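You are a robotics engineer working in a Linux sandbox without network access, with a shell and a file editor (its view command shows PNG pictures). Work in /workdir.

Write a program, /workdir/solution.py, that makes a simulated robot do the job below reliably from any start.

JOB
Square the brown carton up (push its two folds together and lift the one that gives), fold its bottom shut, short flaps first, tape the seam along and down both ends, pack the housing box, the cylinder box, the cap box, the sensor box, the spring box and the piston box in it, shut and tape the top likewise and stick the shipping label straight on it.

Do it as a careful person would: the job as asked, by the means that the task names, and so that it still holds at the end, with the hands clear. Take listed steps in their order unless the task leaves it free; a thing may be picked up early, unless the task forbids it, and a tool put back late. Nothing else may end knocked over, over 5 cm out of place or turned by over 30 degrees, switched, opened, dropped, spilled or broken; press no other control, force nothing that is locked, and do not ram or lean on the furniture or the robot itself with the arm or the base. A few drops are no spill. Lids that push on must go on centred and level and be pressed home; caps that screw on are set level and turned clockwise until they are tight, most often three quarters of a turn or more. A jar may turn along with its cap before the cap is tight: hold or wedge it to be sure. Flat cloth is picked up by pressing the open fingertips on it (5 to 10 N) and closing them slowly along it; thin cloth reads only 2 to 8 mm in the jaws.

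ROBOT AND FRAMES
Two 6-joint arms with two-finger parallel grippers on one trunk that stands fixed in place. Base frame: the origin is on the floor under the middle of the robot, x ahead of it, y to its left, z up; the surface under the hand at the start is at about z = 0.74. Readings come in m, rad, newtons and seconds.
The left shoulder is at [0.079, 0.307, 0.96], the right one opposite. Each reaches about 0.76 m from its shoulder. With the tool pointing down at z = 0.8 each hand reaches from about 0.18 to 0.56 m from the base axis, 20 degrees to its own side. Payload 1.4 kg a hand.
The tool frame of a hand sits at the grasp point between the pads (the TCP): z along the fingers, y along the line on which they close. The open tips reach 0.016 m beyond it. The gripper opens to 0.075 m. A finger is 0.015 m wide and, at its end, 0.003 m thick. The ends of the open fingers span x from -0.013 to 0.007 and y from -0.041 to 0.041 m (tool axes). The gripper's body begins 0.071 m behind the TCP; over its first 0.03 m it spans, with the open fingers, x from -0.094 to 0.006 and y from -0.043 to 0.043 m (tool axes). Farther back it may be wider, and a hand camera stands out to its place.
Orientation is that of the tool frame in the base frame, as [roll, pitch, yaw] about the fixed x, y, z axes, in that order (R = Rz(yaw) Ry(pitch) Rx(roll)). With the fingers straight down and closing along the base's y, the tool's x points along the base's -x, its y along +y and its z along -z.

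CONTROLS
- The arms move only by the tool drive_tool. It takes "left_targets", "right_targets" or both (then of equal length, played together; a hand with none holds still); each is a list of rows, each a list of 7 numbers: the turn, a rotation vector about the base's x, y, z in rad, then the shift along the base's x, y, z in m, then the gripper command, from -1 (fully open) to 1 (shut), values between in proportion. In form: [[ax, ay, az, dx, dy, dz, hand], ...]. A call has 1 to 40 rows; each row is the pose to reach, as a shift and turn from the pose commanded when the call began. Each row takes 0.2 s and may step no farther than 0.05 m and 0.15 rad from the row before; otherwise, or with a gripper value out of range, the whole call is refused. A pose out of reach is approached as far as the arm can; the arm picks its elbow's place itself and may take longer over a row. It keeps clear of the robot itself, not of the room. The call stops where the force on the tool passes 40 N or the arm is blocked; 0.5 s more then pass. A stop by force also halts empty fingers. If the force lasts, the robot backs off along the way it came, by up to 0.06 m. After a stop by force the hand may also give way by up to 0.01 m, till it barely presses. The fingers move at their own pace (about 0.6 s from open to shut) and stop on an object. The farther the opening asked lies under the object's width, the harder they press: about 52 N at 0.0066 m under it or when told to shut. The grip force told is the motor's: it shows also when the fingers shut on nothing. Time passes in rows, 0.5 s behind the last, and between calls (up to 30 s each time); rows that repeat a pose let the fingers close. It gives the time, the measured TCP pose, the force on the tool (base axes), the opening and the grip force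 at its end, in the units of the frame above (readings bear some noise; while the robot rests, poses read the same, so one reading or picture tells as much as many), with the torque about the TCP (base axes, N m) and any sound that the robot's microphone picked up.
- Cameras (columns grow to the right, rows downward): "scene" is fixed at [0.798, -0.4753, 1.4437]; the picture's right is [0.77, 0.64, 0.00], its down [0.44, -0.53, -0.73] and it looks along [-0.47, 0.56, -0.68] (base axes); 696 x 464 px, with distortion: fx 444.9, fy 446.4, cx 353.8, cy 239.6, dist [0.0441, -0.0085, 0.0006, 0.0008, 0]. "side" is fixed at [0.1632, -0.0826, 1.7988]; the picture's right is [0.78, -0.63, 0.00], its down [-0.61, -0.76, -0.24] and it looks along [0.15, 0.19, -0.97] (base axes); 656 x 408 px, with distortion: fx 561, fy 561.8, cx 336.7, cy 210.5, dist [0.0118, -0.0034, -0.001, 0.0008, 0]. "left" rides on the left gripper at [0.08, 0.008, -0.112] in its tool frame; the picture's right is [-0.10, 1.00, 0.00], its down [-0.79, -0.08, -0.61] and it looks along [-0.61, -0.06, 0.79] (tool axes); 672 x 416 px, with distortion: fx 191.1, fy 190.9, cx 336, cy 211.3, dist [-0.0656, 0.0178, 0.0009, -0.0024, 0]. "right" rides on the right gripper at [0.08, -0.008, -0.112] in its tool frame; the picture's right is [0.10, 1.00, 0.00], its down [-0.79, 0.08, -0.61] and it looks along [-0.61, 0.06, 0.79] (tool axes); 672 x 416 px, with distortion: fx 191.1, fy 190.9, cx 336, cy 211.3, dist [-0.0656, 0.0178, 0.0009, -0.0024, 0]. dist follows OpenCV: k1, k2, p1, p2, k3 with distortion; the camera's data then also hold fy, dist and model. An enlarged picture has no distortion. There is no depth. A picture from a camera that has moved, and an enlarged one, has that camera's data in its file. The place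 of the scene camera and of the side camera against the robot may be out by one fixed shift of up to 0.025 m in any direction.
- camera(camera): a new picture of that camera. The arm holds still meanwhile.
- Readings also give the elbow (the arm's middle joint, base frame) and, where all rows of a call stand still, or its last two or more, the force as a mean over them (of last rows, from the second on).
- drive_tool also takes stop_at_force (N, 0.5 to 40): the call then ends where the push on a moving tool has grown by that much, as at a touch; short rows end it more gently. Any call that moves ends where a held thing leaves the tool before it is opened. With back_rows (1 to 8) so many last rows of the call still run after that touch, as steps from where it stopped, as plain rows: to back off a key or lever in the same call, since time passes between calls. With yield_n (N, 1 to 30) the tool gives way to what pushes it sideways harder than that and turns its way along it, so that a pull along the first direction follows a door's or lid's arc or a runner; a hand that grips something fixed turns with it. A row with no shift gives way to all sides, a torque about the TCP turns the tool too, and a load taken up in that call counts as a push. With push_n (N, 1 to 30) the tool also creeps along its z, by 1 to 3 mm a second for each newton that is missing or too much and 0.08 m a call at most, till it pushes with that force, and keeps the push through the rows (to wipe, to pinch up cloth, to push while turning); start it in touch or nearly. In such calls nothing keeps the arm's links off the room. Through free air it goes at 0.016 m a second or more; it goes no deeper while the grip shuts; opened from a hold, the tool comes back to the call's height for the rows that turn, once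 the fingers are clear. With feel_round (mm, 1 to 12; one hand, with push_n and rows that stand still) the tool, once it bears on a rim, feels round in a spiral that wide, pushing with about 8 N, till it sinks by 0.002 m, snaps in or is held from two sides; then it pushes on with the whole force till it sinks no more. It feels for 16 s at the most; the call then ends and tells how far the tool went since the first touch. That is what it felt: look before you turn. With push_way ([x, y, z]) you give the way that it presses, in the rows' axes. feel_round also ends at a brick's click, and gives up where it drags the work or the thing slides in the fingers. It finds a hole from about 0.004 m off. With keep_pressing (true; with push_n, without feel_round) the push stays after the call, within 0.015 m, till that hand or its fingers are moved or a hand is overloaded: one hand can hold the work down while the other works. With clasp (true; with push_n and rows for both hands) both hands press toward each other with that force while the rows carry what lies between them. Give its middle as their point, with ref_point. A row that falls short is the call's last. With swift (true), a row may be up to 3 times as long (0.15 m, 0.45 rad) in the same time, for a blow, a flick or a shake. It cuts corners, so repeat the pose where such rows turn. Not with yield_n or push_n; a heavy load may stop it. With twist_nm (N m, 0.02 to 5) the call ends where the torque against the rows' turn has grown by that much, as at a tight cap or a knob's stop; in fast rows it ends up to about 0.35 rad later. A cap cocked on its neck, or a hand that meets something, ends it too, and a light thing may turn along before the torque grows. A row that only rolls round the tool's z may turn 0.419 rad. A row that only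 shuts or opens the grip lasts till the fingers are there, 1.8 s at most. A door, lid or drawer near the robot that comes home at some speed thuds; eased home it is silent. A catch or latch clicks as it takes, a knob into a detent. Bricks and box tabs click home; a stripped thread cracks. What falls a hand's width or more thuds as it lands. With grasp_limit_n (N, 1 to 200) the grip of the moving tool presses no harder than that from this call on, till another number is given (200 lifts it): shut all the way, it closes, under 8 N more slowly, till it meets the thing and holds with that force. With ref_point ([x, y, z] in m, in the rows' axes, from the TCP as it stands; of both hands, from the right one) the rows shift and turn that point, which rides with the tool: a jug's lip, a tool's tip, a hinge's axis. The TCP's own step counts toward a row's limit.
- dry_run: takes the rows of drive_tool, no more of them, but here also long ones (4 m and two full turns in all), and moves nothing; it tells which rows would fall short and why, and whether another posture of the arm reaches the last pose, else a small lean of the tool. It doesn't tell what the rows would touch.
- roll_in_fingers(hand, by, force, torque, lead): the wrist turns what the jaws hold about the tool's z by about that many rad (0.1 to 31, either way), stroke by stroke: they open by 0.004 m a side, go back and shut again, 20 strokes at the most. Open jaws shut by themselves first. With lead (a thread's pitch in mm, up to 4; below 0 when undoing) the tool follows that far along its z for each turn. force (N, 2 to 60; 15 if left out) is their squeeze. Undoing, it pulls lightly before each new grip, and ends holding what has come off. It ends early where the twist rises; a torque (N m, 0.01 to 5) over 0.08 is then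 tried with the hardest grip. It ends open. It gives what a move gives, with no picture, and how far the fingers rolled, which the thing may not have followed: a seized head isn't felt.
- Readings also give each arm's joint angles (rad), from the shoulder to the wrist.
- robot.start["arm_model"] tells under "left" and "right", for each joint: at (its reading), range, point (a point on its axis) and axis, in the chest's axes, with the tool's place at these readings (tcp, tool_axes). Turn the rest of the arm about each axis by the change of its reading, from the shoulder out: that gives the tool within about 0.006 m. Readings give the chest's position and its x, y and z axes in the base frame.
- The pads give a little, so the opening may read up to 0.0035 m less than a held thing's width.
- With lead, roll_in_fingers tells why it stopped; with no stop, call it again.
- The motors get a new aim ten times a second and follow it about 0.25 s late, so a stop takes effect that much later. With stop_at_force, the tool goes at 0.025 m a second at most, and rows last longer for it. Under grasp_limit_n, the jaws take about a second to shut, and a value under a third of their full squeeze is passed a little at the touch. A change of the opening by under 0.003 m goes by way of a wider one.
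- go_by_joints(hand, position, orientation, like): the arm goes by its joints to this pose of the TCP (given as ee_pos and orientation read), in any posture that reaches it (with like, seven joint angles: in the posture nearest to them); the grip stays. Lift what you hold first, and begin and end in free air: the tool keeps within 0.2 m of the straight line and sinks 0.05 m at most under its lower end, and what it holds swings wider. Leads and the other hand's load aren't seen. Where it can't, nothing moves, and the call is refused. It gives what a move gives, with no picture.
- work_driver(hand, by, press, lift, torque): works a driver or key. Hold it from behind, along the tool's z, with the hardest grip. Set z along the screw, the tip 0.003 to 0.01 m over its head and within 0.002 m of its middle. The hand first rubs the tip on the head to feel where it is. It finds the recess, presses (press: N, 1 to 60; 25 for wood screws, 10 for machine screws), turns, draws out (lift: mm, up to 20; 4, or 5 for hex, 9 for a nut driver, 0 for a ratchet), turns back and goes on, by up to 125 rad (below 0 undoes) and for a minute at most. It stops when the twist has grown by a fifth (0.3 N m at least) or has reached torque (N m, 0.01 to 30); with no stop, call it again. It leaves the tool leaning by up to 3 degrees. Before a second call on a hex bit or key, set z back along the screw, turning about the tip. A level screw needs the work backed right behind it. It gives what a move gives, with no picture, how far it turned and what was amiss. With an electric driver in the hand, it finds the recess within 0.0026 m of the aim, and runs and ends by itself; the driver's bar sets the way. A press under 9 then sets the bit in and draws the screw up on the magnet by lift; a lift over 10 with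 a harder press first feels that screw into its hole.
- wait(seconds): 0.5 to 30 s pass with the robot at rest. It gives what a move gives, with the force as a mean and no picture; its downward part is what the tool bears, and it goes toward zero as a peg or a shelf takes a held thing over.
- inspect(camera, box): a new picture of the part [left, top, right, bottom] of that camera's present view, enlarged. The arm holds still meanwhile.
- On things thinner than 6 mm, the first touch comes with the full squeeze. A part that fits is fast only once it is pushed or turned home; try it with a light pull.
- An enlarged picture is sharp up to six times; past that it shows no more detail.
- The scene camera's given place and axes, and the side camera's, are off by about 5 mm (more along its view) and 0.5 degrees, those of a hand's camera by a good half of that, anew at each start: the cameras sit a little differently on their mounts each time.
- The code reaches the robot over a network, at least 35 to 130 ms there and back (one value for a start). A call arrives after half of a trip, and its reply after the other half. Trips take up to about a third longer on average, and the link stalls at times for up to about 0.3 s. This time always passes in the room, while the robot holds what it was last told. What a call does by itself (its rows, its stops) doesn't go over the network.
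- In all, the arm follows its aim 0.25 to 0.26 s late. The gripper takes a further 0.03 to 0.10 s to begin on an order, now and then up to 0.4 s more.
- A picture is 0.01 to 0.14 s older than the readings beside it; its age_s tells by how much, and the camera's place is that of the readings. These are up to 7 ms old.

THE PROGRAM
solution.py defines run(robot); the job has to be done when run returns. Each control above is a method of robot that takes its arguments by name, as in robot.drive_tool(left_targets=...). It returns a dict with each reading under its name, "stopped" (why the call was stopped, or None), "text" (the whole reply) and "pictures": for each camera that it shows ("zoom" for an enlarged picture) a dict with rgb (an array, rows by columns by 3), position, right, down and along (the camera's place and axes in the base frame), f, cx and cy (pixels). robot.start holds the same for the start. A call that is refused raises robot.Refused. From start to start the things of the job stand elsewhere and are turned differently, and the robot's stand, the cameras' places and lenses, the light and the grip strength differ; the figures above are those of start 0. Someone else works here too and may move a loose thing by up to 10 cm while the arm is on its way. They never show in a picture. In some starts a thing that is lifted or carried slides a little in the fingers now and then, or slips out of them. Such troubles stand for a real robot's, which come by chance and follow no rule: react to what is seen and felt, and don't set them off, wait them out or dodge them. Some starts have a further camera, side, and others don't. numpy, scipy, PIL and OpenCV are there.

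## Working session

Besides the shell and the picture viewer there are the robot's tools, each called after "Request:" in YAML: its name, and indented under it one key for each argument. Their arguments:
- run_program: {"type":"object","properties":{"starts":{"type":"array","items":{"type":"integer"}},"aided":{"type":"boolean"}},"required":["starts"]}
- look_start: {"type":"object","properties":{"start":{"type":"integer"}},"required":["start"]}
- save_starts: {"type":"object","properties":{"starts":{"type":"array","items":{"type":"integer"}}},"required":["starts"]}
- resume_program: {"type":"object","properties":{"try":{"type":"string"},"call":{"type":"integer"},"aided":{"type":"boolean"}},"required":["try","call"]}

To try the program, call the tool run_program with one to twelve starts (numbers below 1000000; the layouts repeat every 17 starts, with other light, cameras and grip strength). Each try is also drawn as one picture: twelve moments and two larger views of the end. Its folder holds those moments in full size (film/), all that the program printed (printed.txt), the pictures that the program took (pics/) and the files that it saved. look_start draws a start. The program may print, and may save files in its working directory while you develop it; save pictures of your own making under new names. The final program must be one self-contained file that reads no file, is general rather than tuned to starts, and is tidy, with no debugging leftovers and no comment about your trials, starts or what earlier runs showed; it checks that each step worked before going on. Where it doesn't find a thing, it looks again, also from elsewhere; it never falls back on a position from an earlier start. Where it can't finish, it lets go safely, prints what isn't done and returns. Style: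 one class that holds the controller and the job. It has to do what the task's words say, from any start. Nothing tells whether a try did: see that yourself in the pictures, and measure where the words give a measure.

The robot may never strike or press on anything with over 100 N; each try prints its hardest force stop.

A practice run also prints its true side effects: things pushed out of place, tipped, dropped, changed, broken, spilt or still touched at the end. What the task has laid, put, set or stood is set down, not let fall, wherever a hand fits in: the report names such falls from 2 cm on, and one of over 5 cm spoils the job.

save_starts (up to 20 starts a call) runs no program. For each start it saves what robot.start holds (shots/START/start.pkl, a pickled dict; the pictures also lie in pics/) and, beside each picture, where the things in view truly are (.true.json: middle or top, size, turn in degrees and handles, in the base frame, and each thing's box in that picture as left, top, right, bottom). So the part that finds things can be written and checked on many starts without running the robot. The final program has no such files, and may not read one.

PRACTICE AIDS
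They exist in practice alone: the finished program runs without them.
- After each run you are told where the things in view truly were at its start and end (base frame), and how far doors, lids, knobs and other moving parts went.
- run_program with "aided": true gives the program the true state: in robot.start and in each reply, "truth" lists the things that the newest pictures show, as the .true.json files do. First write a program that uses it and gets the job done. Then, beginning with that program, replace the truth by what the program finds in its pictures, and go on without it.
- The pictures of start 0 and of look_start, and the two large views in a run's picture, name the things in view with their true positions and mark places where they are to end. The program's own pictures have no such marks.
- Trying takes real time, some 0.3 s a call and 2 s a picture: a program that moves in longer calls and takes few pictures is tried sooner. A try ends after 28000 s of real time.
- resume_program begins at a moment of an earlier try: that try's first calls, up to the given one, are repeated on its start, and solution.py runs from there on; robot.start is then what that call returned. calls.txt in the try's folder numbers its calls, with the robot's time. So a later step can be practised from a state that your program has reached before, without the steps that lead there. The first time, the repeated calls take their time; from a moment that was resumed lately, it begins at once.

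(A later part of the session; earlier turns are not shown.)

Request:
run_program:
  starts: [0,1,3,4,5,6,7,9,12,13,14,16]
  aided: true

```text
start 0: the program ran to its end; ended at 125 s after 45 calls; force stops 0; side effects: none; picture: runs/048_start0/film.png
truly, at the start (base frame, m): brown carton middle [0.281, 0.073, 0.742], turned -26.0 degrees; housing box middle [0.398, 0.46, 0.763], turned -86.0 degrees; brown carton inside top [0.263, 0.038, 0.818], turned -26.0 degrees; cylinder box middle [0.402, 0.33, 0.765], turned -91.0 degrees; cap box middle [0.318, 0.458, 0.766], turned -89.0 degrees; sensor box middle [0.322, 0.328, 0.761], turned -85.0 degrees; spring box middle [0.245, 0.455, 0.762], turned -84.0 degrees; piston box middle [0.249, 0.325, 0.763], turned -90.0 degrees; shipping label middle [0.441, -0.294, 0.815], turned -120.0 degrees; order board middle [0.315, 0.389, 0.744], turned -88.0 degrees; brown carton left wall middle [0.25, 0.089, 0.748], turned to 2.0 degrees (shut 90.0, open 0.0); brown carton left bottom flap middle [0.214, 0.017, 0.748], turned to 0.0 degrees (shut 90.0, open 0.0); brown carton front bottom flap middle [0.244, -0.002, 0.742], turned to 0.0 degrees (shut 90.0, open 0.0); brown carton left top flap middle [0.285, 0.161, 0.748], turned to 0.0 degrees (shut 90.0, open 0.0); brown carton front top flap middle [0.318, 0.149, 0.742], turned to 0.0 degrees (shut 90.0, open 0.0); brown carton back wall middle [0.415, 0.007, 0.751], turned to 178.0 degrees (shut 90.0, open 0.0)
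truly, at the end (base frame, m): brown carton middle [0.281, 0.073, 0.742], turned -26.0 degrees; housing box middle [0.398, 0.46, 0.763], turned -86.0 degrees; brown carton inside top [0.263, 0.038, 0.818], turned -26.0 degrees; cylinder box middle [0.402, 0.33, 0.765], turned -91.0 degrees; cap box middle [0.318, 0.458, 0.766], turned -89.0 degrees; sensor box middle [0.322, 0.328, 0.761], turned -85.0 degrees; spring box middle [0.245, 0.455, 0.762], turned -84.0 degrees; piston box middle [0.249, 0.325, 0.763], turned -90.0 degrees; shipping label middle [0.441, -0.294, 0.815], turned -120.0 degrees; red tape gun middle [0.242, -0.437, 0.769], turned -89.0 degrees; order board middle [0.315, 0.389, 0.744], turned -88.0 degrees; label feeder middle [0.464, -0.307, 0.777], turned -120.0 degrees; brown carton left top flap middle [0.285, 0.161, 0.748], turned to 0.0 degrees (shut 90.0, open 0.0); brown carton front top flap middle [0.318, 0.149, 0.742], turned to 0.0 degrees (shut 90.0, open 0.0); hose plug middle [0.498, 0.442, 0.746], turned 90.0 degrees; hose plug middle [0.498, -0.472, 0.746], turned -90.0 degrees
truly, parts that move: brown carton left wall turns from 90 (shut) to 0 (open) degrees: 2 at the start, 2 to 2 on the way, 2 at the end; brown carton left bottom flap turns from 90 (shut) to 0 (open) degrees: 0 at the start, 0 to 0 on the way, 0 at the end; brown carton front bottom flap turns from 90 (shut) to 0 (open) degrees: 0 at the start, 0 to 0 on the way, 0 at the end; brown carton left top flap turns from 90 (shut) to 0 (open) degrees: 0 at the start, 0 to 0 on the way, 0 at the end; brown carton front top flap turns from 90 (shut) to 0 (open) degrees: 0 at the start, 0 to 0 on the way, 0 at the end; brown carton back wall turns from 90 (shut)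 to 0 (open) degrees: 178 at the start, 178 to 178 on the way, 178 at the end; brown carton back bottom flap turns from 90 (shut) to 0 (open) degrees: 0 at the start, 0 to 0 on the way, 0 at the end; brown carton right bottom flap turns from 90 (shut) to 0 (open) degrees: -0 at the start, -0 to -0 on the way, -0 at the end

start 1: the program ran to its end; ended at 126 s after 45 calls; force stops 0; side effects: none; picture: runs/048_start1/film.png
truly, at the start (base frame, m): brown carton middle [0.486, 0.012, 0.742], turned -82.0 degrees; housing box middle [0.51, 0.253, 0.763], turned 175.0 degrees; brown carton inside top [0.447, 0.007, 0.818], turned -82.0 degrees; cylinder box middle [0.381, 0.27, 0.765], turned 170.0 degrees; cap box middle [0.52, 0.332, 0.766], turned 172.0 degrees; sensor box middle [0.391, 0.349, 0.761], turned 176.0 degrees; spring box middle [0.529, 0.405, 0.762], turned 177.0 degrees; piston box middle [0.4, 0.421, 0.763], turned 171.0 degrees; shipping label middle [0.593, -0.371, 0.815], turned -75.0 degrees; order board middle [0.453, 0.346, 0.744], turned 173.0 degrees; brown carton left bottom flap middle [0.402, 0.036, 0.748], turned to 0.0 degrees (shut 90.0, open 0.0); brown carton front bottom flap middle [0.403, 0.0, 0.742], turned to 0.0 degrees (shut 90.0, open 0.0); brown carton back bottom flap middle [0.425, -0.148, 0.751], turned to 0.0 degrees (shut 90.0, open 0.0); brown carton left wall middle [0.481, 0.047, 0.748], turned to 2.0 degrees (shut 90.0, open 0.0); brown carton right bottom flap middle [0.433, -0.182, 0.744], turned to -0.0 degrees (shut 90.0, open 0.0); brown carton back wall middle [0.508, -0.136, 0.751], turned to 178.0 degrees (shut 90.0, open 0.0)
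truly, at the end (base frame, m): housing box middle [0.51, 0.253, 0.763], turned 175.0 degrees; brown carton inside top [0.447, 0.007, 0.818], turned -82.0 degrees; cylinder box middle [0.381, 0.27, 0.765], turned 170.0 degrees; cap box middle [0.52, 0.332, 0.766], turned 172.0 degrees; sensor box middle [0.391, 0.349, 0.761], turned 176.0 degrees; spring box middle [0.529, 0.405, 0.762], turned 177.0 degrees; piston box middle [0.4, 0.421, 0.763], turned 171.0 degrees; shipping label middle [0.593, -0.371, 0.815], turned -75.0 degrees; red tape gun middle [0.388, -0.495, 0.769], turned -82.0 degrees; order board middle [0.453, 0.346, 0.744], turned 173.0 degrees; brown carton right bottom flap middle [0.433, -0.182, 0.744], turned to -0.0 degrees (shut 90.0, open 0.0); brown carton back bottom flap middle [0.425, -0.148, 0.751], turned to 0.0 degrees (shut 90.0, open 0.0); brown carton right wall middle [0.513, -0.171, 0.744], turned to 2.0 degrees (shut 90.0, open 0.0); brown carton back wall middle [0.508, -0.136, 0.751], turned to 178.0 degrees (shut 90.0, open 0.0); label feeder middle [0.618, -0.365, 0.777], turned -75.0 degrees; brown carton left bottom flap middle [0.402, 0.036, 0.748], turned to 0.0 degrees (shut 90.0, open 0.0)
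truly, parts that move: brown carton left bottom flap turns from 90 (shut) to 0 (open) degrees: 0 at the start, 0 to 0 on the way, 0 at the end; brown carton front bottom flap turns from 90 (shut) to 0 (open) degrees: 0 at the start, 0 to 0 on the way, 0 at the end; brown carton back bottom flap turns from 90 (shut) to 0 (open) degrees: 0 at the start, 0 to 0 on the way, 0 at the end; brown carton left wall turns from 90 (shut) to 0 (open) degrees: 2 at the start, 2 to 2 on the way, 2 at the end; brown carton right bottom flap turns from 90 (shut) to 0 (open) degrees: -0 at the start, -0 to -0 on the way, -0 at the end; brown carton back wall turns from 90 (shut) to 0 (open) degrees: 178 at the start, 178 to 178 on the way, 178 at the end; brown carton right wall turns from 90 (shut) to 0 (open) degrees: 2 at the start, 2 to 2 on the way, 2 at the end; brown carton right top flap turns from 90 (shut) to 0 (open) degrees: -0 at the start, -0 to -0 on the way, -0 at the end

start 3: the program ran to its end; ended at 128 s after 44 calls; force stops 0; side effects: none; picture: runs/048_start3/film.png
truly, at the start (base frame, m): brown carton middle [0.446, 0.06, 0.742], turned -110.0 degrees; housing box middle [0.52, 0.457, 0.763], turned -84.0 degrees; brown carton inside top [0.408, 0.073, 0.818], turned -110.0 degrees; cylinder box middle [0.528, 0.327, 0.765], turned -89.0 degrees; cap box middle [0.44, 0.452, 0.766], turned -87.0 degrees; sensor box middle [0.449, 0.322, 0.761], turned -83.0 degrees; spring box middle [0.367, 0.447, 0.762], turned -82.0 degrees; piston box middle [0.376, 0.317, 0.763], turned -88.0 degrees; shipping label middle [0.601, -0.294, 0.815], turned -72.0 degrees; order board middle [0.44, 0.383, 0.744], turned -86.0 degrees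; brown carton back bottom flap middle [0.317, -0.053, 0.751], turned to 0.0 degrees (shut 90.0, open 0.0); brown carton right bottom flap middle [0.308, -0.087, 0.744], turned to -0.0 degrees (shut 90.0, open 0.0); brown carton front bottom flap middle [0.367, 0.088, 0.742], turned to 0.0 degrees (shut 90.0, open 0.0); brown carton left bottom flap middle [0.382, 0.12, 0.748], turned to 0.0 degrees (shut 90.0, open 0.0); brown carton back wall middle [0.396, -0.081, 0.751], turned to 178.0 degrees (shut 90.0, open 0.0); brown carton right wall middle [0.384, -0.114, 0.744], turned to 2.0 degrees (shut 90.0, open 0.0)
truly, at the end (base frame, m): housing box middle [0.52, 0.457, 0.763], turned -84.0 degrees; brown carton inside top [0.408, 0.073, 0.818], turned -110.0 degrees; cylinder box middle [0.528, 0.327, 0.765], turned -89.0 degrees; cap box middle [0.44, 0.452, 0.766], turned -87.0 degrees; sensor box middle [0.449, 0.322, 0.761], turned -83.0 degrees; spring box middle [0.367, 0.447, 0.762], turned -82.0 degrees; piston box middle [0.376, 0.317, 0.763], turned -88.0 degrees; shipping label middle [0.601, -0.294, 0.815], turned -72.0 degrees; red tape gun middle [0.391, -0.421, 0.769], turned -97.0 degrees; order board middle [0.44, 0.383, 0.744], turned -86.0 degrees; brown carton left bottom flap middle [0.382, 0.12, 0.748], turned to 0.0 degrees (shut 90.0, open 0.0); brown carton right wall middle [0.384, -0.114, 0.744], turned to 2.0 degrees (shut 90.0, open 0.0); brown carton right bottom flap middle [0.308, -0.087, 0.744], turned to -0.0 degrees (shut 90.0, open 0.0); brown carton front bottom flap middle [0.367, 0.088, 0.742], turned to 0.0 degrees (shut 90.0, open 0.0); brown carton back wall middle [0.396, -0.081, 0.751], turned to 178.0 degrees (shut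 90.0, open 0.0); brown carton back bottom flap middle [0.317, -0.053, 0.751], turned to 0.0 degrees (shut 90.0, open 0.0)
truly, parts that move: brown carton back bottom flap turns from 90 (shut) to 0 (open) degrees: 0 at the start, 0 to 0 on the way, 0 at the end; brown carton right bottom flap turns from 90 (shut) to 0 (open) degrees: -0 at the start, -0 to -0 on the way, -0 at the end; brown carton front bottom flap turns from 90 (shut) to 0 (open) degrees: 0 at the start, 0 to 0 on the way, 0 at the end; brown carton left bottom flap turns from 90 (shut) to 0 (open) degrees: 0 at the start, 0 to 0 on the way, 0 at the end; brown carton back wall turns from 90 (shut) to 0 (open) degrees: 178 at the start, 178 to 178 on the way, 178 at the end; brown carton right wall turns from 90 (shut) to 0 (open) degrees: 2 at the start, 2 to 2 on the way, 2 at the end; brown carton left wall turns from 90 (shut) to 0 (open) degrees: 2 at the start, 2 to 2 on the way, 2 at the end; brown carton back top flap turns from 90 (shut) to 0 (open) degrees: 0 at the start, 0 to 0 on the way, 0 at the end

start 4: the program ran to its end; ended at 129 s after 45 calls; force stops 0; side effects: none; picture: runs/048_start4/film.png
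truly, at the start (base frame, m): housing box middle [0.45, 0.333, 0.763], turned -92.0 degrees; brown carton inside top [0.329, -0.026, 0.818], turned -101.0 degrees; cylinder box middle [0.441, 0.203, 0.765], turned -97.0 degrees; cap box middle [0.37, 0.338, 0.766], turned -95.0 degrees; sensor box middle [0.362, 0.208, 0.761], turned -91.0 degrees; spring box middle [0.297, 0.343, 0.762], turned -90.0 degrees; piston box middle [0.289, 0.213, 0.763], turned -96.0 degrees; shipping label middle [0.506, -0.466, 0.815], turned -106.0 degrees; brown carton front bottom flap middle [0.286, -0.017, 0.742], turned to 0.0 degrees (shut 90.0, open 0.0); brown carton left bottom flap middle [0.297, 0.016, 0.748], turned to 0.0 degrees (shut 90.0, open 0.0); brown carton left wall middle [0.375, 0.0, 0.748], turned to 2.0 degrees (shut 90.0, open 0.0); brown carton back bottom flap middle [0.256, -0.164, 0.751], turned to 0.0 degrees (shut 90.0, open 0.0); brown carton back wall middle [0.338, -0.181, 0.751], turned to 178.0 degrees (shut 90.0, open 0.0); brown carton right bottom flap middle [0.253, -0.199, 0.744], turned to -0.0 degrees (shut 90.0, open 0.0); brown carton left top flap middle [0.453, -0.015, 0.748], turned to 0.0 degrees (shut 90.0, open 0.0); brown carton right wall middle [0.331, -0.216, 0.744], turned to 2.0 degrees (shut 90.0, open 0.0)
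truly, at the end (base frame, m): brown carton middle [0.368, -0.034, 0.742], turned -101.0 degrees; housing box middle [0.45, 0.333, 0.763], turned -92.0 degrees; brown carton inside top [0.329, -0.026, 0.818], turned -101.0 degrees; cylinder box middle [0.441, 0.203, 0.765], turned -97.0 degrees; cap box middle [0.37, 0.338, 0.766], turned -95.0 degrees; sensor box middle [0.362, 0.208, 0.761], turned -91.0 degrees; spring box middle [0.297, 0.343, 0.762], turned -90.0 degrees; piston box middle [0.289, 0.213, 0.763], turned -96.0 degrees; shipping label middle [0.506, -0.466, 0.815], turned -106.0 degrees; order board middle [0.361, 0.27, 0.744], turned -94.0 degrees; brown carton right bottom flap middle [0.253, -0.199, 0.744], turned to -0.0 degrees (shut 90.0, open 0.0); brown carton right wall middle [0.331, -0.216, 0.744], turned to 2.0 degrees (shut 90.0, open 0.0); red tape gun middle [0.37, -0.484, 0.769], turned -89.0 degrees; brown carton back bottom flap middle [0.256, -0.164, 0.751], turned to 0.0 degrees (shut 90.0, open 0.0); brown carton back wall middle [0.338, -0.181, 0.751], turned to 178.0 degrees (shut 90.0, open 0.0); brown carton right top flap middle [0.41, -0.231, 0.744], turned to -0.0 degrees (shut 90.0, open 0.0)
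truly, parts that move: brown carton front bottom flap turns from 90 (shut) to 0 (open) degrees: 0 at the start, 0 to 0 on the way, 0 at the end; brown carton left bottom flap turns from 90 (shut) to 0 (open) degrees: 0 at the start, 0 to 0 on the way, 0 at the end; brown carton left wall turns from 90 (shut) to 0 (open) degrees: 2 at the start, 2 to 2 on the way, 2 at the end; brown carton back bottom flap turns from 90 (shut) to 0 (open) degrees: 0 at the start, 0 to 0 on the way, 0 at the end; brown carton back wall turns from 90 (shut) to 0 (open) degrees: 178 at the start, 178 to 178 on the way, 178 at the end; brown carton right bottom flap turns from 90 (shut) to 0 (open) degrees: -0 at the start, -0 to -0 on the way, -0 at the end; brown carton left top flap turns from 90 (shut) to 0 (open) degrees: 0 at the start, 0 to 0 on the way, 0 at the end; brown carton right wall turns from 90 (shut) to 0 (open) degrees: 2 at the start, 2 to 2 on the way, 2 at the end

start 5: the program ran to its end; ended at 128 s after 45 calls; force stops 0; side effects: none; picture: runs/048_start5/film.png
truly, at the start (base frame, m): housing box middle [0.559, 0.381, 0.763], turned -103.0 degrees; brown carton inside top [0.429, 0.017, 0.818], turned -93.0 degrees; cylinder box middle [0.526, 0.255, 0.765], turned -108.0 degrees; cap box middle [0.482, 0.401, 0.766], turned -106.0 degrees; sensor box middle [0.449, 0.275, 0.761], turned -102.0 degrees; spring box middle [0.411, 0.42, 0.762], turned -101.0 degrees; piston box middle [0.378, 0.294, 0.763], turned -107.0 degrees; shipping label middle [0.593, -0.413, 0.815], turned -107.0 degrees; brown carton front bottom flap middle [0.385, 0.019, 0.742], turned to 0.0 degrees (shut 90.0, open 0.0); brown carton left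 bottom flap middle [0.391, 0.054, 0.748], turned to 0.0 degrees (shut 90.0, open 0.0); brown carton back bottom flap middle [0.376, -0.13, 0.751], turned to 0.0 degrees (shut 90.0, open 0.0); brown carton right bottom flap middle [0.378, -0.166, 0.744], turned to -0.0 degrees (shut 90.0, open 0.0); brown carton left wall middle [0.47, 0.049, 0.748], turned to 2.0 degrees (shut 90.0, open 0.0); order board middle [0.46, 0.337, 0.744], turned -105.0 degrees; brown carton back wall middle [0.459, -0.135, 0.751], turned to 178.0 degrees (shut 90.0, open 0.0); brown carton right wall middle [0.457, -0.171, 0.744], turned to 2.0 degrees (shut 90.0, open 0.0)
truly, at the end (base frame, m): housing box middle [0.559, 0.381, 0.763], turned -103.0 degrees; brown carton inside top [0.429, 0.017, 0.818], turned -93.0 degrees; cylinder box middle [0.526, 0.255, 0.765], turned -108.0 degrees; cap box middle [0.482, 0.401, 0.766], turned -106.0 degrees; sensor box middle [0.449, 0.275, 0.761], turned -102.0 degrees; spring box middle [0.411, 0.42, 0.762], turned -101.0 degrees; piston box middle [0.378, 0.294, 0.763], turned -107.0 degrees; shipping label middle [0.593, -0.413, 0.815], turned -107.0 degrees; red tape gun middle [0.435, -0.464, 0.769], turned -80.0 degrees; order board middle [0.46, 0.337, 0.744], turned -105.0 degrees; brown carton right bottom flap middle [0.378, -0.166, 0.744], turned to -0.0 degrees (shut 90.0, open 0.0); brown carton back bottom flap middle [0.376, -0.13, 0.751], turned to 0.0 degrees (shut 90.0, open 0.0); brown carton right wall middle [0.457, -0.171, 0.744], turned to 2.0 degrees (shut 90.0, open 0.0); brown carton back wall middle [0.459, -0.135, 0.751], turned to 178.0 degrees (shut 90.0, open 0.0); brown carton left bottom flap middle [0.391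, 0.054, 0.748], turned to 0.0 degrees (shut 90.0, open 0.0); brown carton right top flap middle [0.537, -0.175, 0.744], turned to -0.0 degrees (shut 90.0, open 0.0)
truly, parts that move: brown carton front bottom flap turns from 90 (shut) to 0 (open) degrees: 0 at the start, 0 to 0 on the way, 0 at the end; brown carton left bottom flap turns from 90 (shut) to 0 (open) degrees: 0 at the start, 0 to 0 on the way, 0 at the end; brown carton back bottom flap turns from 90 (shut) to 0 (open) degrees: 0 at the start, 0 to 0 on the way, 0 at the end; brown carton right bottom flap turns from 90 (shut) to 0 (open) degrees: -0 at the start, -0 to -0 on the way, -0 at the end; brown carton left wall turns from 90 (shut) to 0 (open) degrees: 2 at the start, 2 to 2 on the way, 2 at the end; brown carton back wall turns from 90 (shut) to 0 (open) degrees: 178 at the start, 178 to 178 on the way, 178 at the end; brown carton right wall turns from 90 (shut) to 0 (open) degrees: 2 at the start, 2 to 2 on the way, 2 at the end; brown carton front top flap turns from 90 (shut) to 0 (open) degrees: 0 at the start, 0 to 0 on the way, 0 at the end

start 6: the program ran to its end; ended at 130 s after 45 calls; force stops 0; side effects: none; picture: runs/048_start6/film.png
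truly, at the start (base frame, m): housing box middle [0.507, 0.343, 0.763], turned -89.0 degrees; brown carton inside top [0.449, -0.066, 0.818], turned -93.0 degrees; cylinder box middle [0.505, 0.213, 0.765], turned -94.0 degrees; cap box middle [0.427, 0.344, 0.766], turned -92.0 degrees; sensor box middle [0.425, 0.214, 0.761], turned -88.0 degrees; spring box middle [0.354, 0.345, 0.762], turned -87.0 degrees; piston box middle [0.352, 0.215, 0.763], turned -93.0 degrees; shipping label middle [0.562, -0.453, 0.815], turned -98.0 degrees; order board middle [0.421, 0.276, 0.744], turned -91.0 degrees; brown carton left bottom flap middle [0.411, -0.028, 0.748], turned to 0.0 degrees (shut 90.0, open 0.0); brown carton front bottom flap middle [0.405, -0.063, 0.742], turned to 0.0 degrees (shut 90.0, open 0.0); brown carton back bottom flap middle [0.396, -0.213, 0.751], turned to 0.0 degrees (shut 90.0, open 0.0); brown carton left wall middle [0.49, -0.033, 0.748], turned to 2.0 degrees (shut 90.0, open 0.0); brown carton right bottom flap middle [0.398, -0.248, 0.744], turned to -0.0 degrees (shut 90.0, open 0.0); brown carton back wall middle [0.48, -0.218, 0.751], turned to 178.0 degrees (shut 90.0, open 0.0); brown carton left top flap middle [0.57, -0.038, 0.748], turned to 0.0 degrees (shut 90.0, open 0.0)
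truly, at the end (base frame, m): housing box middle [0.507, 0.343, 0.763], turned -89.0 degrees; brown carton inside top [0.449, -0.066, 0.818], turned -93.0 degrees; cylinder box middle [0.505, 0.213, 0.765], turned -94.0 degrees; cap box middle [0.427, 0.344, 0.766], turned -92.0 degrees; sensor box middle [0.425, 0.214, 0.761], turned -88.0 degrees; spring box middle [0.354, 0.345, 0.762], turned -87.0 degrees; piston box middle [0.352, 0.215, 0.763], turned -93.0 degrees; shipping label middle [0.562, -0.453, 0.815], turned -98.0 degrees; brown carton right bottom flap middle [0.398, -0.248, 0.744], turned to -0.0 degrees (shut 90.0, open 0.0); order board middle [0.421, 0.276, 0.744], turned -91.0 degrees; red tape gun middle [0.384, -0.519, 0.769], turned -109.0 degrees; brown carton back bottom flap middle [0.396, -0.213, 0.751], turned to 0.0 degrees (shut 90.0, open 0.0); brown carton right wall middle [0.478, -0.253, 0.744], turned to 2.0 degrees (shut 90.0, open 0.0); brown carton back wall middle [0.48, -0.218, 0.751], turned to 178.0 degrees (shut 90.0, open 0.0); brown carton right top flap middle [0.557, -0.258, 0.744], turned to -0.0 degrees (shut 90.0, open 0.0); label feeder middle [0.588, -0.456, 0.777], turned -98.0 degrees
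truly, parts that move: brown carton left bottom flap turns from 90 (shut) to 0 (open) degrees: 0 at the start, 0 to 0 on the way, 0 at the end; brown carton front bottom flap turns from 90 (shut) to 0 (open) degrees: 0 at the start, 0 to 0 on the way, 0 at the end; brown carton back bottom flap turns from 90 (shut) to 0 (open) degrees: 0 at the start, 0 to 0 on the way, 0 at the end; brown carton left wall turns from 90 (shut) to 0 (open) degrees: 2 at the start, 2 to 2 on the way, 2 at the end; brown carton right bottom flap turns from 90 (shut) to 0 (open) degrees: -0 at the start, -0 to -0 on the way, -0 at the end; brown carton back wall turns from 90 (shut) to 0 (open) degrees: 178 at the start, 178 to 178 on the way, 178 at the end; brown carton left top flap turns from 90 (shut) to 0 (open) degrees: 0 at the start, 0 to 0 on the way, 0 at the end; brown carton right wall turns from 90 (shut) to 0 (open) degrees: 2 at the start, 2 to 2 on the way, 2 at the end

start 7: the program ran to its end; ended at 130 s after 45 calls; force stops 0; side effects: none; picture: runs/048_start7/film.png
truly, at the start (base frame, m): brown carton middle [0.457, -0.124, 0.742], turned -92.0 degrees; housing box middle [0.525, 0.258, 0.763], turned -82.0 degrees; brown carton inside top [0.418, -0.123, 0.818], turned -92.0 degrees; cylinder box middle [0.539, 0.128, 0.765], turned -87.0 degrees; cap box middle [0.445, 0.249, 0.766], turned -85.0 degrees; sensor box middle [0.459, 0.12, 0.761], turned -81.0 degrees; spring box middle [0.373, 0.241, 0.762], turned -80.0 degrees; piston box middle [0.387, 0.112, 0.763], turned -86.0 degrees; shipping label middle [0.648, -0.504, 0.815], turned -71.0 degrees; brown carton back bottom flap middle [0.367, -0.271, 0.751], turned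 to 0.0 degrees (shut 90.0, open 0.0); brown carton front bottom flap middle [0.373, -0.121, 0.742], turned to 0.0 degrees (shut 90.0, open 0.0); order board middle [0.448, 0.181, 0.744], turned -84.0 degrees; brown carton left bottom flap middle [0.379, -0.086, 0.748], turned to 0.0 degrees (shut 90.0, open 0.0); brown carton right bottom flap middle [0.37, -0.306, 0.744], turned to -0.0 degrees (shut 90.0, open 0.0); brown carton back wall middle [0.451, -0.274, 0.751], turned to 178.0 degrees (shut 90.0, open 0.0); brown carton left wall middle [0.458, -0.089, 0.748], turned to 2.0 degrees (shut 90.0, open 0.0)
truly, at the end (base frame, m): housing box middle [0.525, 0.258, 0.763], turned -82.0 degrees; brown carton inside top [0.418, -0.123, 0.818], turned -92.0 degrees; cylinder box middle [0.539, 0.128, 0.765], turned -87.0 degrees; cap box middle [0.445, 0.249, 0.766], turned -85.0 degrees; sensor box middle [0.459, 0.12, 0.761], turned -81.0 degrees; spring box middle [0.373, 0.241, 0.762], turned -80.0 degrees; piston box middle [0.387, 0.112, 0.763], turned -86.0 degrees; shipping label middle [0.648, -0.504, 0.815], turned -71.0 degrees; brown carton right bottom flap middle [0.37, -0.306, 0.744], turned to -0.0 degrees (shut 90.0, open 0.0); brown carton back bottom flap middle [0.367, -0.271, 0.751], turned to 0.0 degrees (shut 90.0, open 0.0); brown carton right wall middle [0.45, -0.31, 0.744], turned to 2.0 degrees (shut 90.0, open 0.0); brown carton back wall middle [0.451, -0.274, 0.751], turned to 178.0 degrees (shut 90.0, open 0.0); order board middle [0.448, 0.181, 0.744], turned -84.0 degrees; brown carton front bottom flap middle [0.373, -0.121, 0.742], turned to 0.0 degrees (shut 90.0, open 0.0); brown carton right top flap middle [0.53, -0.312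, 0.744], turned to -0.0 degrees (shut 90.0, open 0.0); brown carton back top flap middle [0.535, -0.278, 0.751], turned to 0.0 degrees (shut 90.0, open 0.0)
truly, parts that move: brown carton back bottom flap turns from 90 (shut) to 0 (open) degrees: 0 at the start, 0 to 0 on the way, 0 at the end; brown carton front bottom flap turns from 90 (shut) to 0 (open) degrees: 0 at the start, 0 to 0 on the way, 0 at the end; brown carton left bottom flap turns from 90 (shut) to 0 (open) degrees: 0 at the start, 0 to 0 on the way, 0 at the end; brown carton right bottom flap turns from 90 (shut) to 0 (open) degrees: -0 at the start, -0 to -0 on the way, -0 at the end; brown carton back wall turns from 90 (shut) to 0 (open) degrees: 178 at the start, 178 to 178 on the way, 178 at the end; brown carton left wall turns from 90 (shut) to 0 (open) degrees: 2 at the start, 2 to 2 on the way, 2 at the end; brown carton right wall turns from 90 (shut) to 0 (open) degrees: 2 at the start, 2 to 2 on the way, 2 at the end; brown carton left top flap turns from 90 (shut) to 0 (open) degrees: 0 at the start, 0 to 0 on the way, 0 at the end

start 9: the program ran to its end; ended at 126 s after 45 calls; force stops 0; side effects: none; picture: runs/048_start9/film.png
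truly, at the start (base frame, m): brown carton middle [0.432, -0.011, 0.742], turned -81.0 degrees; housing box middle [0.478, 0.394, 0.763], turned -73.0 degrees; brown carton inside top [0.392, -0.017, 0.818], turned -81.0 degrees; cylinder box middle [0.511, 0.268, 0.765], turned -78.0 degrees; cap box middle [0.401, 0.373, 0.766], turned -76.0 degrees; sensor box middle [0.434, 0.248, 0.761], turned -72.0 degrees; spring box middle [0.33, 0.355, 0.762], turned -71.0 degrees; piston box middle [0.363, 0.229, 0.763], turned -77.0 degrees; shipping label middle [0.53, -0.424, 0.815], turned -59.0 degrees; order board middle [0.413, 0.306, 0.744], turned -75.0 degrees; brown carton left bottom flap middle [0.347, 0.012, 0.748], turned to 0.0 degrees (shut 90.0, open 0.0); brown carton front bottom flap middle [0.349, -0.024, 0.742], turned to 0.0 degrees (shut 90.0, open 0.0); brown carton left wall middle [0.426, 0.024, 0.748], turned to 2.0 degrees (shut 90.0, open 0.0); brown carton back bottom flap middle [0.371, -0.172, 0.751], turned to 0.0 degrees (shut 90.0, open 0.0); brown carton right bottom flap middle [0.38, -0.206, 0.744], turned to -0.0 degrees (shut 90.0, open 0.0); brown carton back wall middle [0.454, -0.159, 0.751], turned to 178.0 degrees (shut 90.0, open 0.0)
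truly, at the end (base frame, m): brown carton middle [0.432, -0.011, 0.742], turned -81.0 degrees; housing box middle [0.478, 0.394, 0.763], turned -73.0 degrees; brown carton inside top [0.392, -0.017, 0.818], turned -81.0 degrees; cylinder box middle [0.511, 0.268, 0.765], turned -78.0 degrees; cap box middle [0.401, 0.373, 0.766], turned -76.0 degrees; sensor box middle [0.434, 0.248, 0.761], turned -72.0 degrees; spring box middle [0.33, 0.355, 0.762], turned -71.0 degrees; piston box middle [0.363, 0.229, 0.763], turned -77.0 degrees; shipping label middle [0.53, -0.424, 0.815], turned -59.0 degrees; red tape gun middle [0.337, -0.423, 0.769], turned -81.0 degrees; order board middle [0.413, 0.306, 0.744], turned -75.0 degrees; brown carton right bottom flap middle [0.38, -0.206, 0.744], turned to -0.0 degrees (shut 90.0, open 0.0); brown carton back bottom flap middle [0.371, -0.172, 0.751], turned to 0.0 degrees (shut 90.0, open 0.0); brown carton right wall middle [0.459, -0.194, 0.744], turned to 2.0 degrees (shut 90.0, open 0.0); brown carton back wall middle [0.454, -0.159, 0.751], turned to 178.0 degrees (shut 90.0, open 0.0); label feeder middle [0.553, -0.41, 0.777], turned -59.0 degrees
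truly, parts that move: brown carton left bottom flap turns from 90 (shut) to 0 (open) degrees: 0 at the start, 0 to 0 on the way, 0 at the end; brown carton front bottom flap turns from 90 (shut) to 0 (open) degrees: 0 at the start, 0 to 0 on the way, 0 at the end; brown carton left wall turns from 90 (shut) to 0 (open) degrees: 2 at the start, 2 to 2 on the way, 2 at the end; brown carton back bottom flap turns from 90 (shut) to 0 (open) degrees: 0 at the start, 0 to 0 on the way, 0 at the end; brown carton right bottom flap turns from 90 (shut) to 0 (open) degrees: -0 at the start, -0 to -0 on the way, -0 at the end; brown carton back wall turns from 90 (shut) to 0 (open) degrees: 178 at the start, 178 to 178 on the way, 178 at the end; brown carton left top flap turns from 90 (shut) to 0 (open) degrees: 0 at the start, 0 to 0 on the way, 0 at the end; brown carton front top flap turns from 90 (shut) to 0 (open) degrees: 0 at the start, 0 to 0 on the way, 0 at the end

start 12: the program ran to its end; ended at 127 s after 45 calls; force stops 0; side effects: none; picture: runs/048_start12/film.png
truly, at the start (base frame, m): brown carton middle [0.396, 0.189, 0.742], turned -81.0 degrees; housing box middle [0.339, 0.531, 0.763], turned 7.0 degrees; brown carton inside top [0.356, 0.183, 0.818], turned -81.0 degrees; cylinder box middle [0.469, 0.542, 0.765], turned 2.0 degrees; cap box middle [0.346, 0.451, 0.766], turned 4.0 degrees; sensor box middle [0.475, 0.462, 0.761], turned 8.0 degrees; spring box middle [0.352, 0.378, 0.762], turned 9.0 degrees; piston box middle [0.482, 0.389, 0.763], turned 3.0 degrees; shipping label middle [0.57, -0.298, 0.815], turned -93.0 degrees; brown carton back bottom flap middle [0.336, 0.028, 0.751], turned to 0.0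 degrees (shut 90.0, open 0.0); brown carton front bottom flap middle [0.313, 0.176, 0.742], turned to 0.0 degrees (shut 90.0, open 0.0); brown carton back wall middle [0.418, 0.041, 0.751], turned to 178.0 degrees (shut 90.0, open 0.0); brown carton left bottom flap middle [0.311, 0.211, 0.748], turned to 0.0 degrees (shut 90.0, open 0.0); brown carton left wall middle [0.39, 0.224, 0.748], turned to 2.0 degrees (shut 90.0, open 0.0); order board middle [0.414, 0.452, 0.744], turned 5.0 degrees; brown carton left top flap middle [0.469, 0.236, 0.748], turned to 0.0 degrees (shut 90.0, open 0.0)
truly, at the end (base frame, m): brown carton middle [0.396, 0.189, 0.742], turned -81.0 degrees; housing box middle [0.339, 0.531, 0.763], turned 7.0 degrees; brown carton inside top [0.356, 0.183, 0.818], turned -81.0 degrees; cylinder box middle [0.469, 0.542, 0.765], turned 2.0 degrees; cap box middle [0.346, 0.451, 0.766], turned 4.0 degrees; sensor box middle [0.475, 0.462, 0.761], turned 8.0 degrees; spring box middle [0.352, 0.378, 0.762], turned 9.0 degrees; piston box middle [0.482, 0.389, 0.763], turned 3.0 degrees; shipping label middle [0.57, -0.298, 0.815], turned -93.0 degrees; red tape gun middle [0.414, -0.368, 0.769], turned -92.0 degrees; brown carton left bottom flap middle [0.311, 0.211, 0.748], turned to 0.0 degrees (shut 90.0, open 0.0); order board middle [0.414, 0.452, 0.744], turned 5.0 degrees; brown carton left wall middle [0.39, 0.224, 0.748], turned to 2.0 degrees (shut 90.0, open 0.0); brown carton front bottom flap middle [0.313, 0.176, 0.742], turned to 0.0 degrees (shut 90.0, open 0.0); brown carton left top flap middle [0.469, 0.236, 0.748], turned to 0.0 degrees (shut 90.0, open 0.0); brown carton front top flap middle [0.478, 0.202, 0.742],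 turned to 0.0 degrees (shut 90.0, open 0.0)
truly, parts that move: brown carton back bottom flap turns from 90 (shut) to 0 (open) degrees: 0 at the start, 0 to 0 on the way, 0 at the end; brown carton front bottom flap turns from 90 (shut) to 0 (open) degrees: 0 at the start, 0 to 0 on the way, 0 at the end; brown carton back wall turns from 90 (shut) to 0 (open) degrees: 178 at the start, 178 to 178 on the way, 178 at the end; brown carton left bottom flap turns from 90 (shut) to 0 (open) degrees: 0 at the start, 0 to 0 on the way, 0 at the end; brown carton left wall turns from 90 (shut) to 0 (open) degrees: 2 at the start, 2 to 2 on the way, 2 at the end; brown carton left top flap turns from 90 (shut) to 0 (open) degrees: 0 at the start, 0 to 0 on the way, 0 at the end; brown carton back top flap turns from 90 (shut) to 0 (open) degrees: 0 at the start, 0 to 0 on the way, 0 at the end; brown carton right bottom flap turns from 90 (shut) to 0 (open) degrees: -0 at the start, -0 to -0 on the way, -0 at the end

start 13: the program ran to its end; ended at 126 s after 45 calls; force stops 0; side effects: none; picture: runs/048_start13/film.png
truly, at the start (base frame, m): brown carton middle [0.44, 0.041, 0.742], turned -99.0 degrees; housing box middle [0.477, 0.444, 0.763], turned -75.0 degrees; brown carton inside top [0.401, 0.046, 0.819], turned -99.0 degrees; cylinder box middle [0.506, 0.317, 0.765], turned -80.0 degrees; cap box middle [0.399, 0.426, 0.766], turned -78.0 degrees; sensor box middle [0.428, 0.299, 0.761], turned -74.0 degrees; spring box middle [0.328, 0.41, 0.762], turned -73.0 degrees; piston box middle [0.357, 0.283, 0.763], turned -79.0 degrees; shipping label middle [0.555, -0.285, 0.815], turned -74.0 degrees; brown carton front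 bottom flap middle [0.357, 0.053, 0.742], turned to 0.0 degrees (shut 90.0, open 0.0); brown carton back bottom flap middle [0.335, -0.095, 0.751], turned to 0.0 degrees (shut 90.0, open 0.0); brown carton left bottom flap middle [0.367, 0.087, 0.749], turned to 0.0 degrees (shut 90.0, open 0.0); brown carton back wall middle [0.418, -0.108, 0.751], turned to 178.0 degrees (shut 90.0, open 0.0); brown carton left wall middle [0.446, 0.075, 0.749], turned to 2.0 degrees (shut 90.0, open 0.0); order board middle [0.41, 0.359, 0.744], turned -77.0 degrees; brown carton front top flap middle [0.523, 0.028, 0.742], turned to 0.0 degrees (shut 90.0, open 0.0)
truly, at the end (base frame, m): brown carton middle [0.44, 0.041, 0.742], turned -99.0 degrees; housing box middle [0.477, 0.444, 0.763], turned -75.0 degrees; brown carton inside top [0.401, 0.046, 0.819], turned -99.0 degrees; cylinder box middle [0.506, 0.317, 0.765], turned -80.0 degrees; cap box middle [0.399, 0.426, 0.766], turned -78.0 degrees; sensor box middle [0.428, 0.299, 0.761], turned -74.0 degrees; spring box middle [0.328, 0.41, 0.762], turned -73.0 degrees; piston box middle [0.357, 0.283, 0.763], turned -79.0 degrees; shipping label middle [0.555, -0.285, 0.815], turned -74.0 degrees; red tape gun middle [0.401, -0.363, 0.769], turned -93.0 degrees; order board middle [0.41, 0.359, 0.744], turned -77.0 degrees; brown carton right bottom flap middle [0.333, -0.13, 0.744], turned to -0.0 degrees (shut 90.0, open 0.0); brown carton back bottom flap middle [0.335, -0.095, 0.751], turned to 0.0 degrees (shut 90.0, open 0.0); brown carton left bottom flap middle [0.367, 0.087, 0.749], turned to 0.0 degrees (shut 90.0, open 0.0); brown carton back wall middle [0.418, -0.108, 0.751], turned to 178.0 degrees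 (shut 90.0, open 0.0); label feeder middle [0.58, -0.278, 0.777], turned -74.0 degrees
truly, parts that move: brown carton front bottom flap turns from 90 (shut) to 0 (open) degrees: 0 at the start, 0 to 0 on the way, 0 at the end; brown carton back bottom flap turns from 90 (shut) to 0 (open) degrees: 0 at the start, 0 to 0 on the way, 0 at the end; brown carton left bottom flap turns from 90 (shut) to 0 (open) degrees: 0 at the start, 0 to 0 on the way, 0 at the end; brown carton back wall turns from 90 (shut) to 0 (open) degrees: 178 at the start, 178 to 178 on the way, 178 at the end; brown carton left wall turns from 90 (shut) to 0 (open) degrees: 2 at the start, 2 to 2 on the way, 2 at the end; brown carton front top flap turns from 90 (shut) to 0 (open) degrees: 0 at the start, 0 to 0 on the way, 0 at the end; brown carton left top flap turns from 90 (shut) to 0 (open) degrees: 0 at the start, 0 to 0 on the way, 0 at the end; brown carton back top flap turns from 90 (shut) to 0 (open) degrees: -0 at the start, -0 to -0 on the way, -0 at the end

start 14: the program ran to its end; ended at 129 s after 45 calls; force stops 0; side effects: none; picture: runs/048_start14/film.png
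truly, at the start (base frame, m): brown carton middle [0.475, 0.023, 0.742], turned -62.0 degrees; housing box middle [0.355, 0.239, 0.763], turned 96.0 degrees; brown carton inside top [0.44, 0.004, 0.818], turned -62.0 degrees; cylinder box middle [0.345, 0.369, 0.765], turned 91.0 degrees; cap box middle [0.435, 0.245, 0.766], turned 93.0 degrees; sensor box middle [0.425, 0.375, 0.761], turned 97.0 degrees; spring box middle [0.508, 0.251, 0.762], turned 98.0 degrees; piston box middle [0.498, 0.38, 0.763], turned 92.0 degrees; shipping label middle [0.636, -0.411, 0.815], turned -91.0 degrees; order board middle [0.435, 0.313, 0.744], turned 94.0 degrees; brown carton left bottom flap middle [0.388, 0.016, 0.748], turned to 0.0 degrees (shut 90.0, open 0.0); brown carton front bottom flap middle [0.401, -0.017, 0.742], turned to 0.0 degrees (shut 90.0, open 0.0); brown carton left wall middle [0.458, 0.054, 0.748], turned to 2.0 degrees (shut 90.0, open 0.0); brown carton back bottom flap middle [0.472, -0.149, 0.751], turned to 0.0 degrees (shut 90.0, open 0.0); brown carton left top flap middle [0.529, 0.092, 0.748], turned to 0.0 degrees (shut 90.0, open 0.0); brown carton right bottom flap middle [0.492, -0.178, 0.744], turned to -0.0 degrees (shut 90.0, open 0.0)
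truly, at the end (base frame, m): brown carton middle [0.475, 0.023, 0.742], turned -62.0 degrees; housing box middle [0.355, 0.239, 0.763], turned 96.0 degrees; brown carton inside top [0.44, 0.004, 0.818], turned -62.0 degrees; cylinder box middle [0.345, 0.369, 0.765], turned 91.0 degrees; cap box middle [0.435, 0.245, 0.766], turned 93.0 degrees; sensor box middle [0.425, 0.375, 0.761], turned 97.0 degrees; spring box middle [0.508, 0.251, 0.762], turned 98.0 degrees; piston box middle [0.498, 0.38, 0.763], turned 92.0 degrees; shipping label middle [0.636, -0.411, 0.815], turned -91.0 degrees; red tape gun middle [0.428, -0.415, 0.769], turned -97.0 degrees; order board middle [0.435, 0.313, 0.744], turned 94.0 degrees; brown carton back bottom flap middle [0.472, -0.149, 0.751], turned to 0.0 degrees (shut 90.0, open 0.0); brown carton right bottom flap middle [0.492, -0.178, 0.744], turned to -0.0 degrees (shut 90.0, open 0.0); brown carton left wall middle [0.458, 0.054, 0.748], turned to 2.0 degrees (shut 90.0, open 0.0); brown carton left bottom flap middle [0.388, 0.016, 0.748], turned to 0.0 degrees (shut 90.0, open 0.0); brown carton front bottom flap middle [0.401, -0.017, 0.742], turned to 0.0 degrees (shut 90.0, open 0.0)
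truly, parts that move: brown carton left bottom flap turns from 90 (shut) to 0 (open) degrees: 0 at the start, 0 to 0 on the way, 0 at the end; brown carton front bottom flap turns from 90 (shut) to 0 (open) degrees: 0 at the start, 0 to 0 on the way, 0 at the end; brown carton left wall turns from 90 (shut) to 0 (open) degrees: 2 at the start, 2 to 2 on the way, 2 at the end; brown carton back bottom flap turns from 90 (shut) to 0 (open) degrees: 0 at the start, 0 to 0 on the way, 0 at the end; brown carton left top flap turns from 90 (shut) to 0 (open) degrees: 0 at the start, 0 to 0 on the way, 0 at the end; brown carton right bottom flap turns from 90 (shut) to 0 (open) degrees: -0 at the start, -0 to -0 on the way, -0 at the end; brown carton back wall turns from 90 (shut) to 0 (open) degrees: 178 at the start, 178 to 178 on the way, 178 at the end; brown carton front top flap turns from 90 (shut) to 0 (open) degrees: 0 at the start, 0 to 0 on the way, 0 at the end

start 16: the program ran to its end; ended at 128 s after 45 calls; force stops 0; side effects: none; picture: runs/048_start16/film.png
truly, at the start (base frame, m): brown carton middle [0.367, 0.103, 0.742], turned -93.0 degrees; housing box middle [0.218, 0.363, 0.763], turned 96.0 degrees; brown carton inside top [0.328, 0.105, 0.818], turned -93.0 degrees; cylinder box middle [0.209, 0.492, 0.765], turned 91.0 degrees; cap box middle [0.298, 0.369, 0.766], turned 93.0 degrees; sensor box middle [0.288, 0.498, 0.761], turned 97.0 degrees; spring box middle [0.371, 0.374, 0.762], turned 98.0 degrees; piston box middle [0.361, 0.504, 0.763], turned 92.0 degrees; shipping label middle [0.454, -0.276, 0.815], turned -110.0 degrees; brown carton back bottom flap middle [0.275, -0.042, 0.751], turned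 to 0.0 degrees (shut 90.0, open 0.0); brown carton back wall middle [0.359, -0.047, 0.751], turned to 178.0 degrees (shut 90.0, open 0.0); brown carton front bottom flap middle [0.284, 0.107, 0.742], turned to 0.0 degrees (shut 90.0, open 0.0); brown carton left bottom flap middle [0.289, 0.142, 0.748], turned to 0.0 degrees (shut 90.0, open 0.0); order board middle [0.298, 0.437, 0.744], turned 94.0 degrees; brown carton left wall middle [0.369, 0.138, 0.748], turned to 2.0 degrees (shut 90.0, open 0.0); brown carton back top flap middle [0.443, -0.052, 0.751], turned to 0.0 degrees (shut 90.0, open 0.0)
truly, at the end (base frame, m): housing box middle [0.218, 0.363, 0.763], turned 96.0 degrees; brown carton inside top [0.328, 0.105, 0.818], turned -93.0 degrees; cylinder box middle [0.209, 0.492, 0.765], turned 91.0 degrees; cap box middle [0.298, 0.369, 0.766], turned 93.0 degrees; sensor box middle [0.288, 0.498, 0.761], turned 97.0 degrees; spring box middle [0.371, 0.374, 0.762], turned 98.0 degrees; piston box middle [0.361, 0.504, 0.763], turned 92.0 degrees; shipping label middle [0.454, -0.276, 0.815], turned -110.0 degrees; red tape gun middle [0.28, -0.399, 0.769], turned -100.0 degrees; order board middle [0.298, 0.437, 0.744], turned 94.0 degrees; label feeder middle [0.479, -0.285, 0.777], turned -110.0 degrees; brown carton left bottom flap middle [0.289, 0.142, 0.748], turned to 0.0 degrees (shut 90.0, open 0.0); brown carton left wall middle [0.369, 0.138, 0.748], turned to 2.0 degrees (shut 90.0, open 0.0); brown carton front bottom flap middle [0.284, 0.107, 0.742], turned to 0.0 degrees (shut 90.0, open 0.0); hose plug middle [0.498, 0.442, 0.746], turned 90.0 degrees; hose plug middle [0.498, -0.472, 0.746], turned -90.0 degrees
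truly, parts that move: brown carton back bottom flap turns from 90 (shut) to 0 (open) degrees: 0 at the start, 0 to 0 on the way, 0 at the end; brown carton back wall turns from 90 (shut) to 0 (open) degrees: 178 at the start, 178 to 178 on the way, 178 at the end; brown carton front bottom flap turns from 90 (shut) to 0 (open) degrees: 0 at the start, 0 to 0 on the way, 0 at the end; brown carton left bottom flap turns from 90 (shut) to 0 (open) degrees: 0 at the start, 0 to 0 on the way, 0 at the end; brown carton left wall turns from 90 (shut) to 0 (open) degrees: 2 at the start, 2 to 2 on the way, 2 at the end; brown carton back top flap turns from 90 (shut) to 0 (open) degrees: 0 at the start, 0 to 0 on the way, 0 at the end; brown carton front top flap turns from 90 (shut) to 0 (open) degrees: 0 at the start, 0 to 0 on the way, 0 at the end; brown carton left top flap turns from 90 (shut) to 0 (open) degrees: 0 at the start, 0 to 0 on the way, 0 at the end
```

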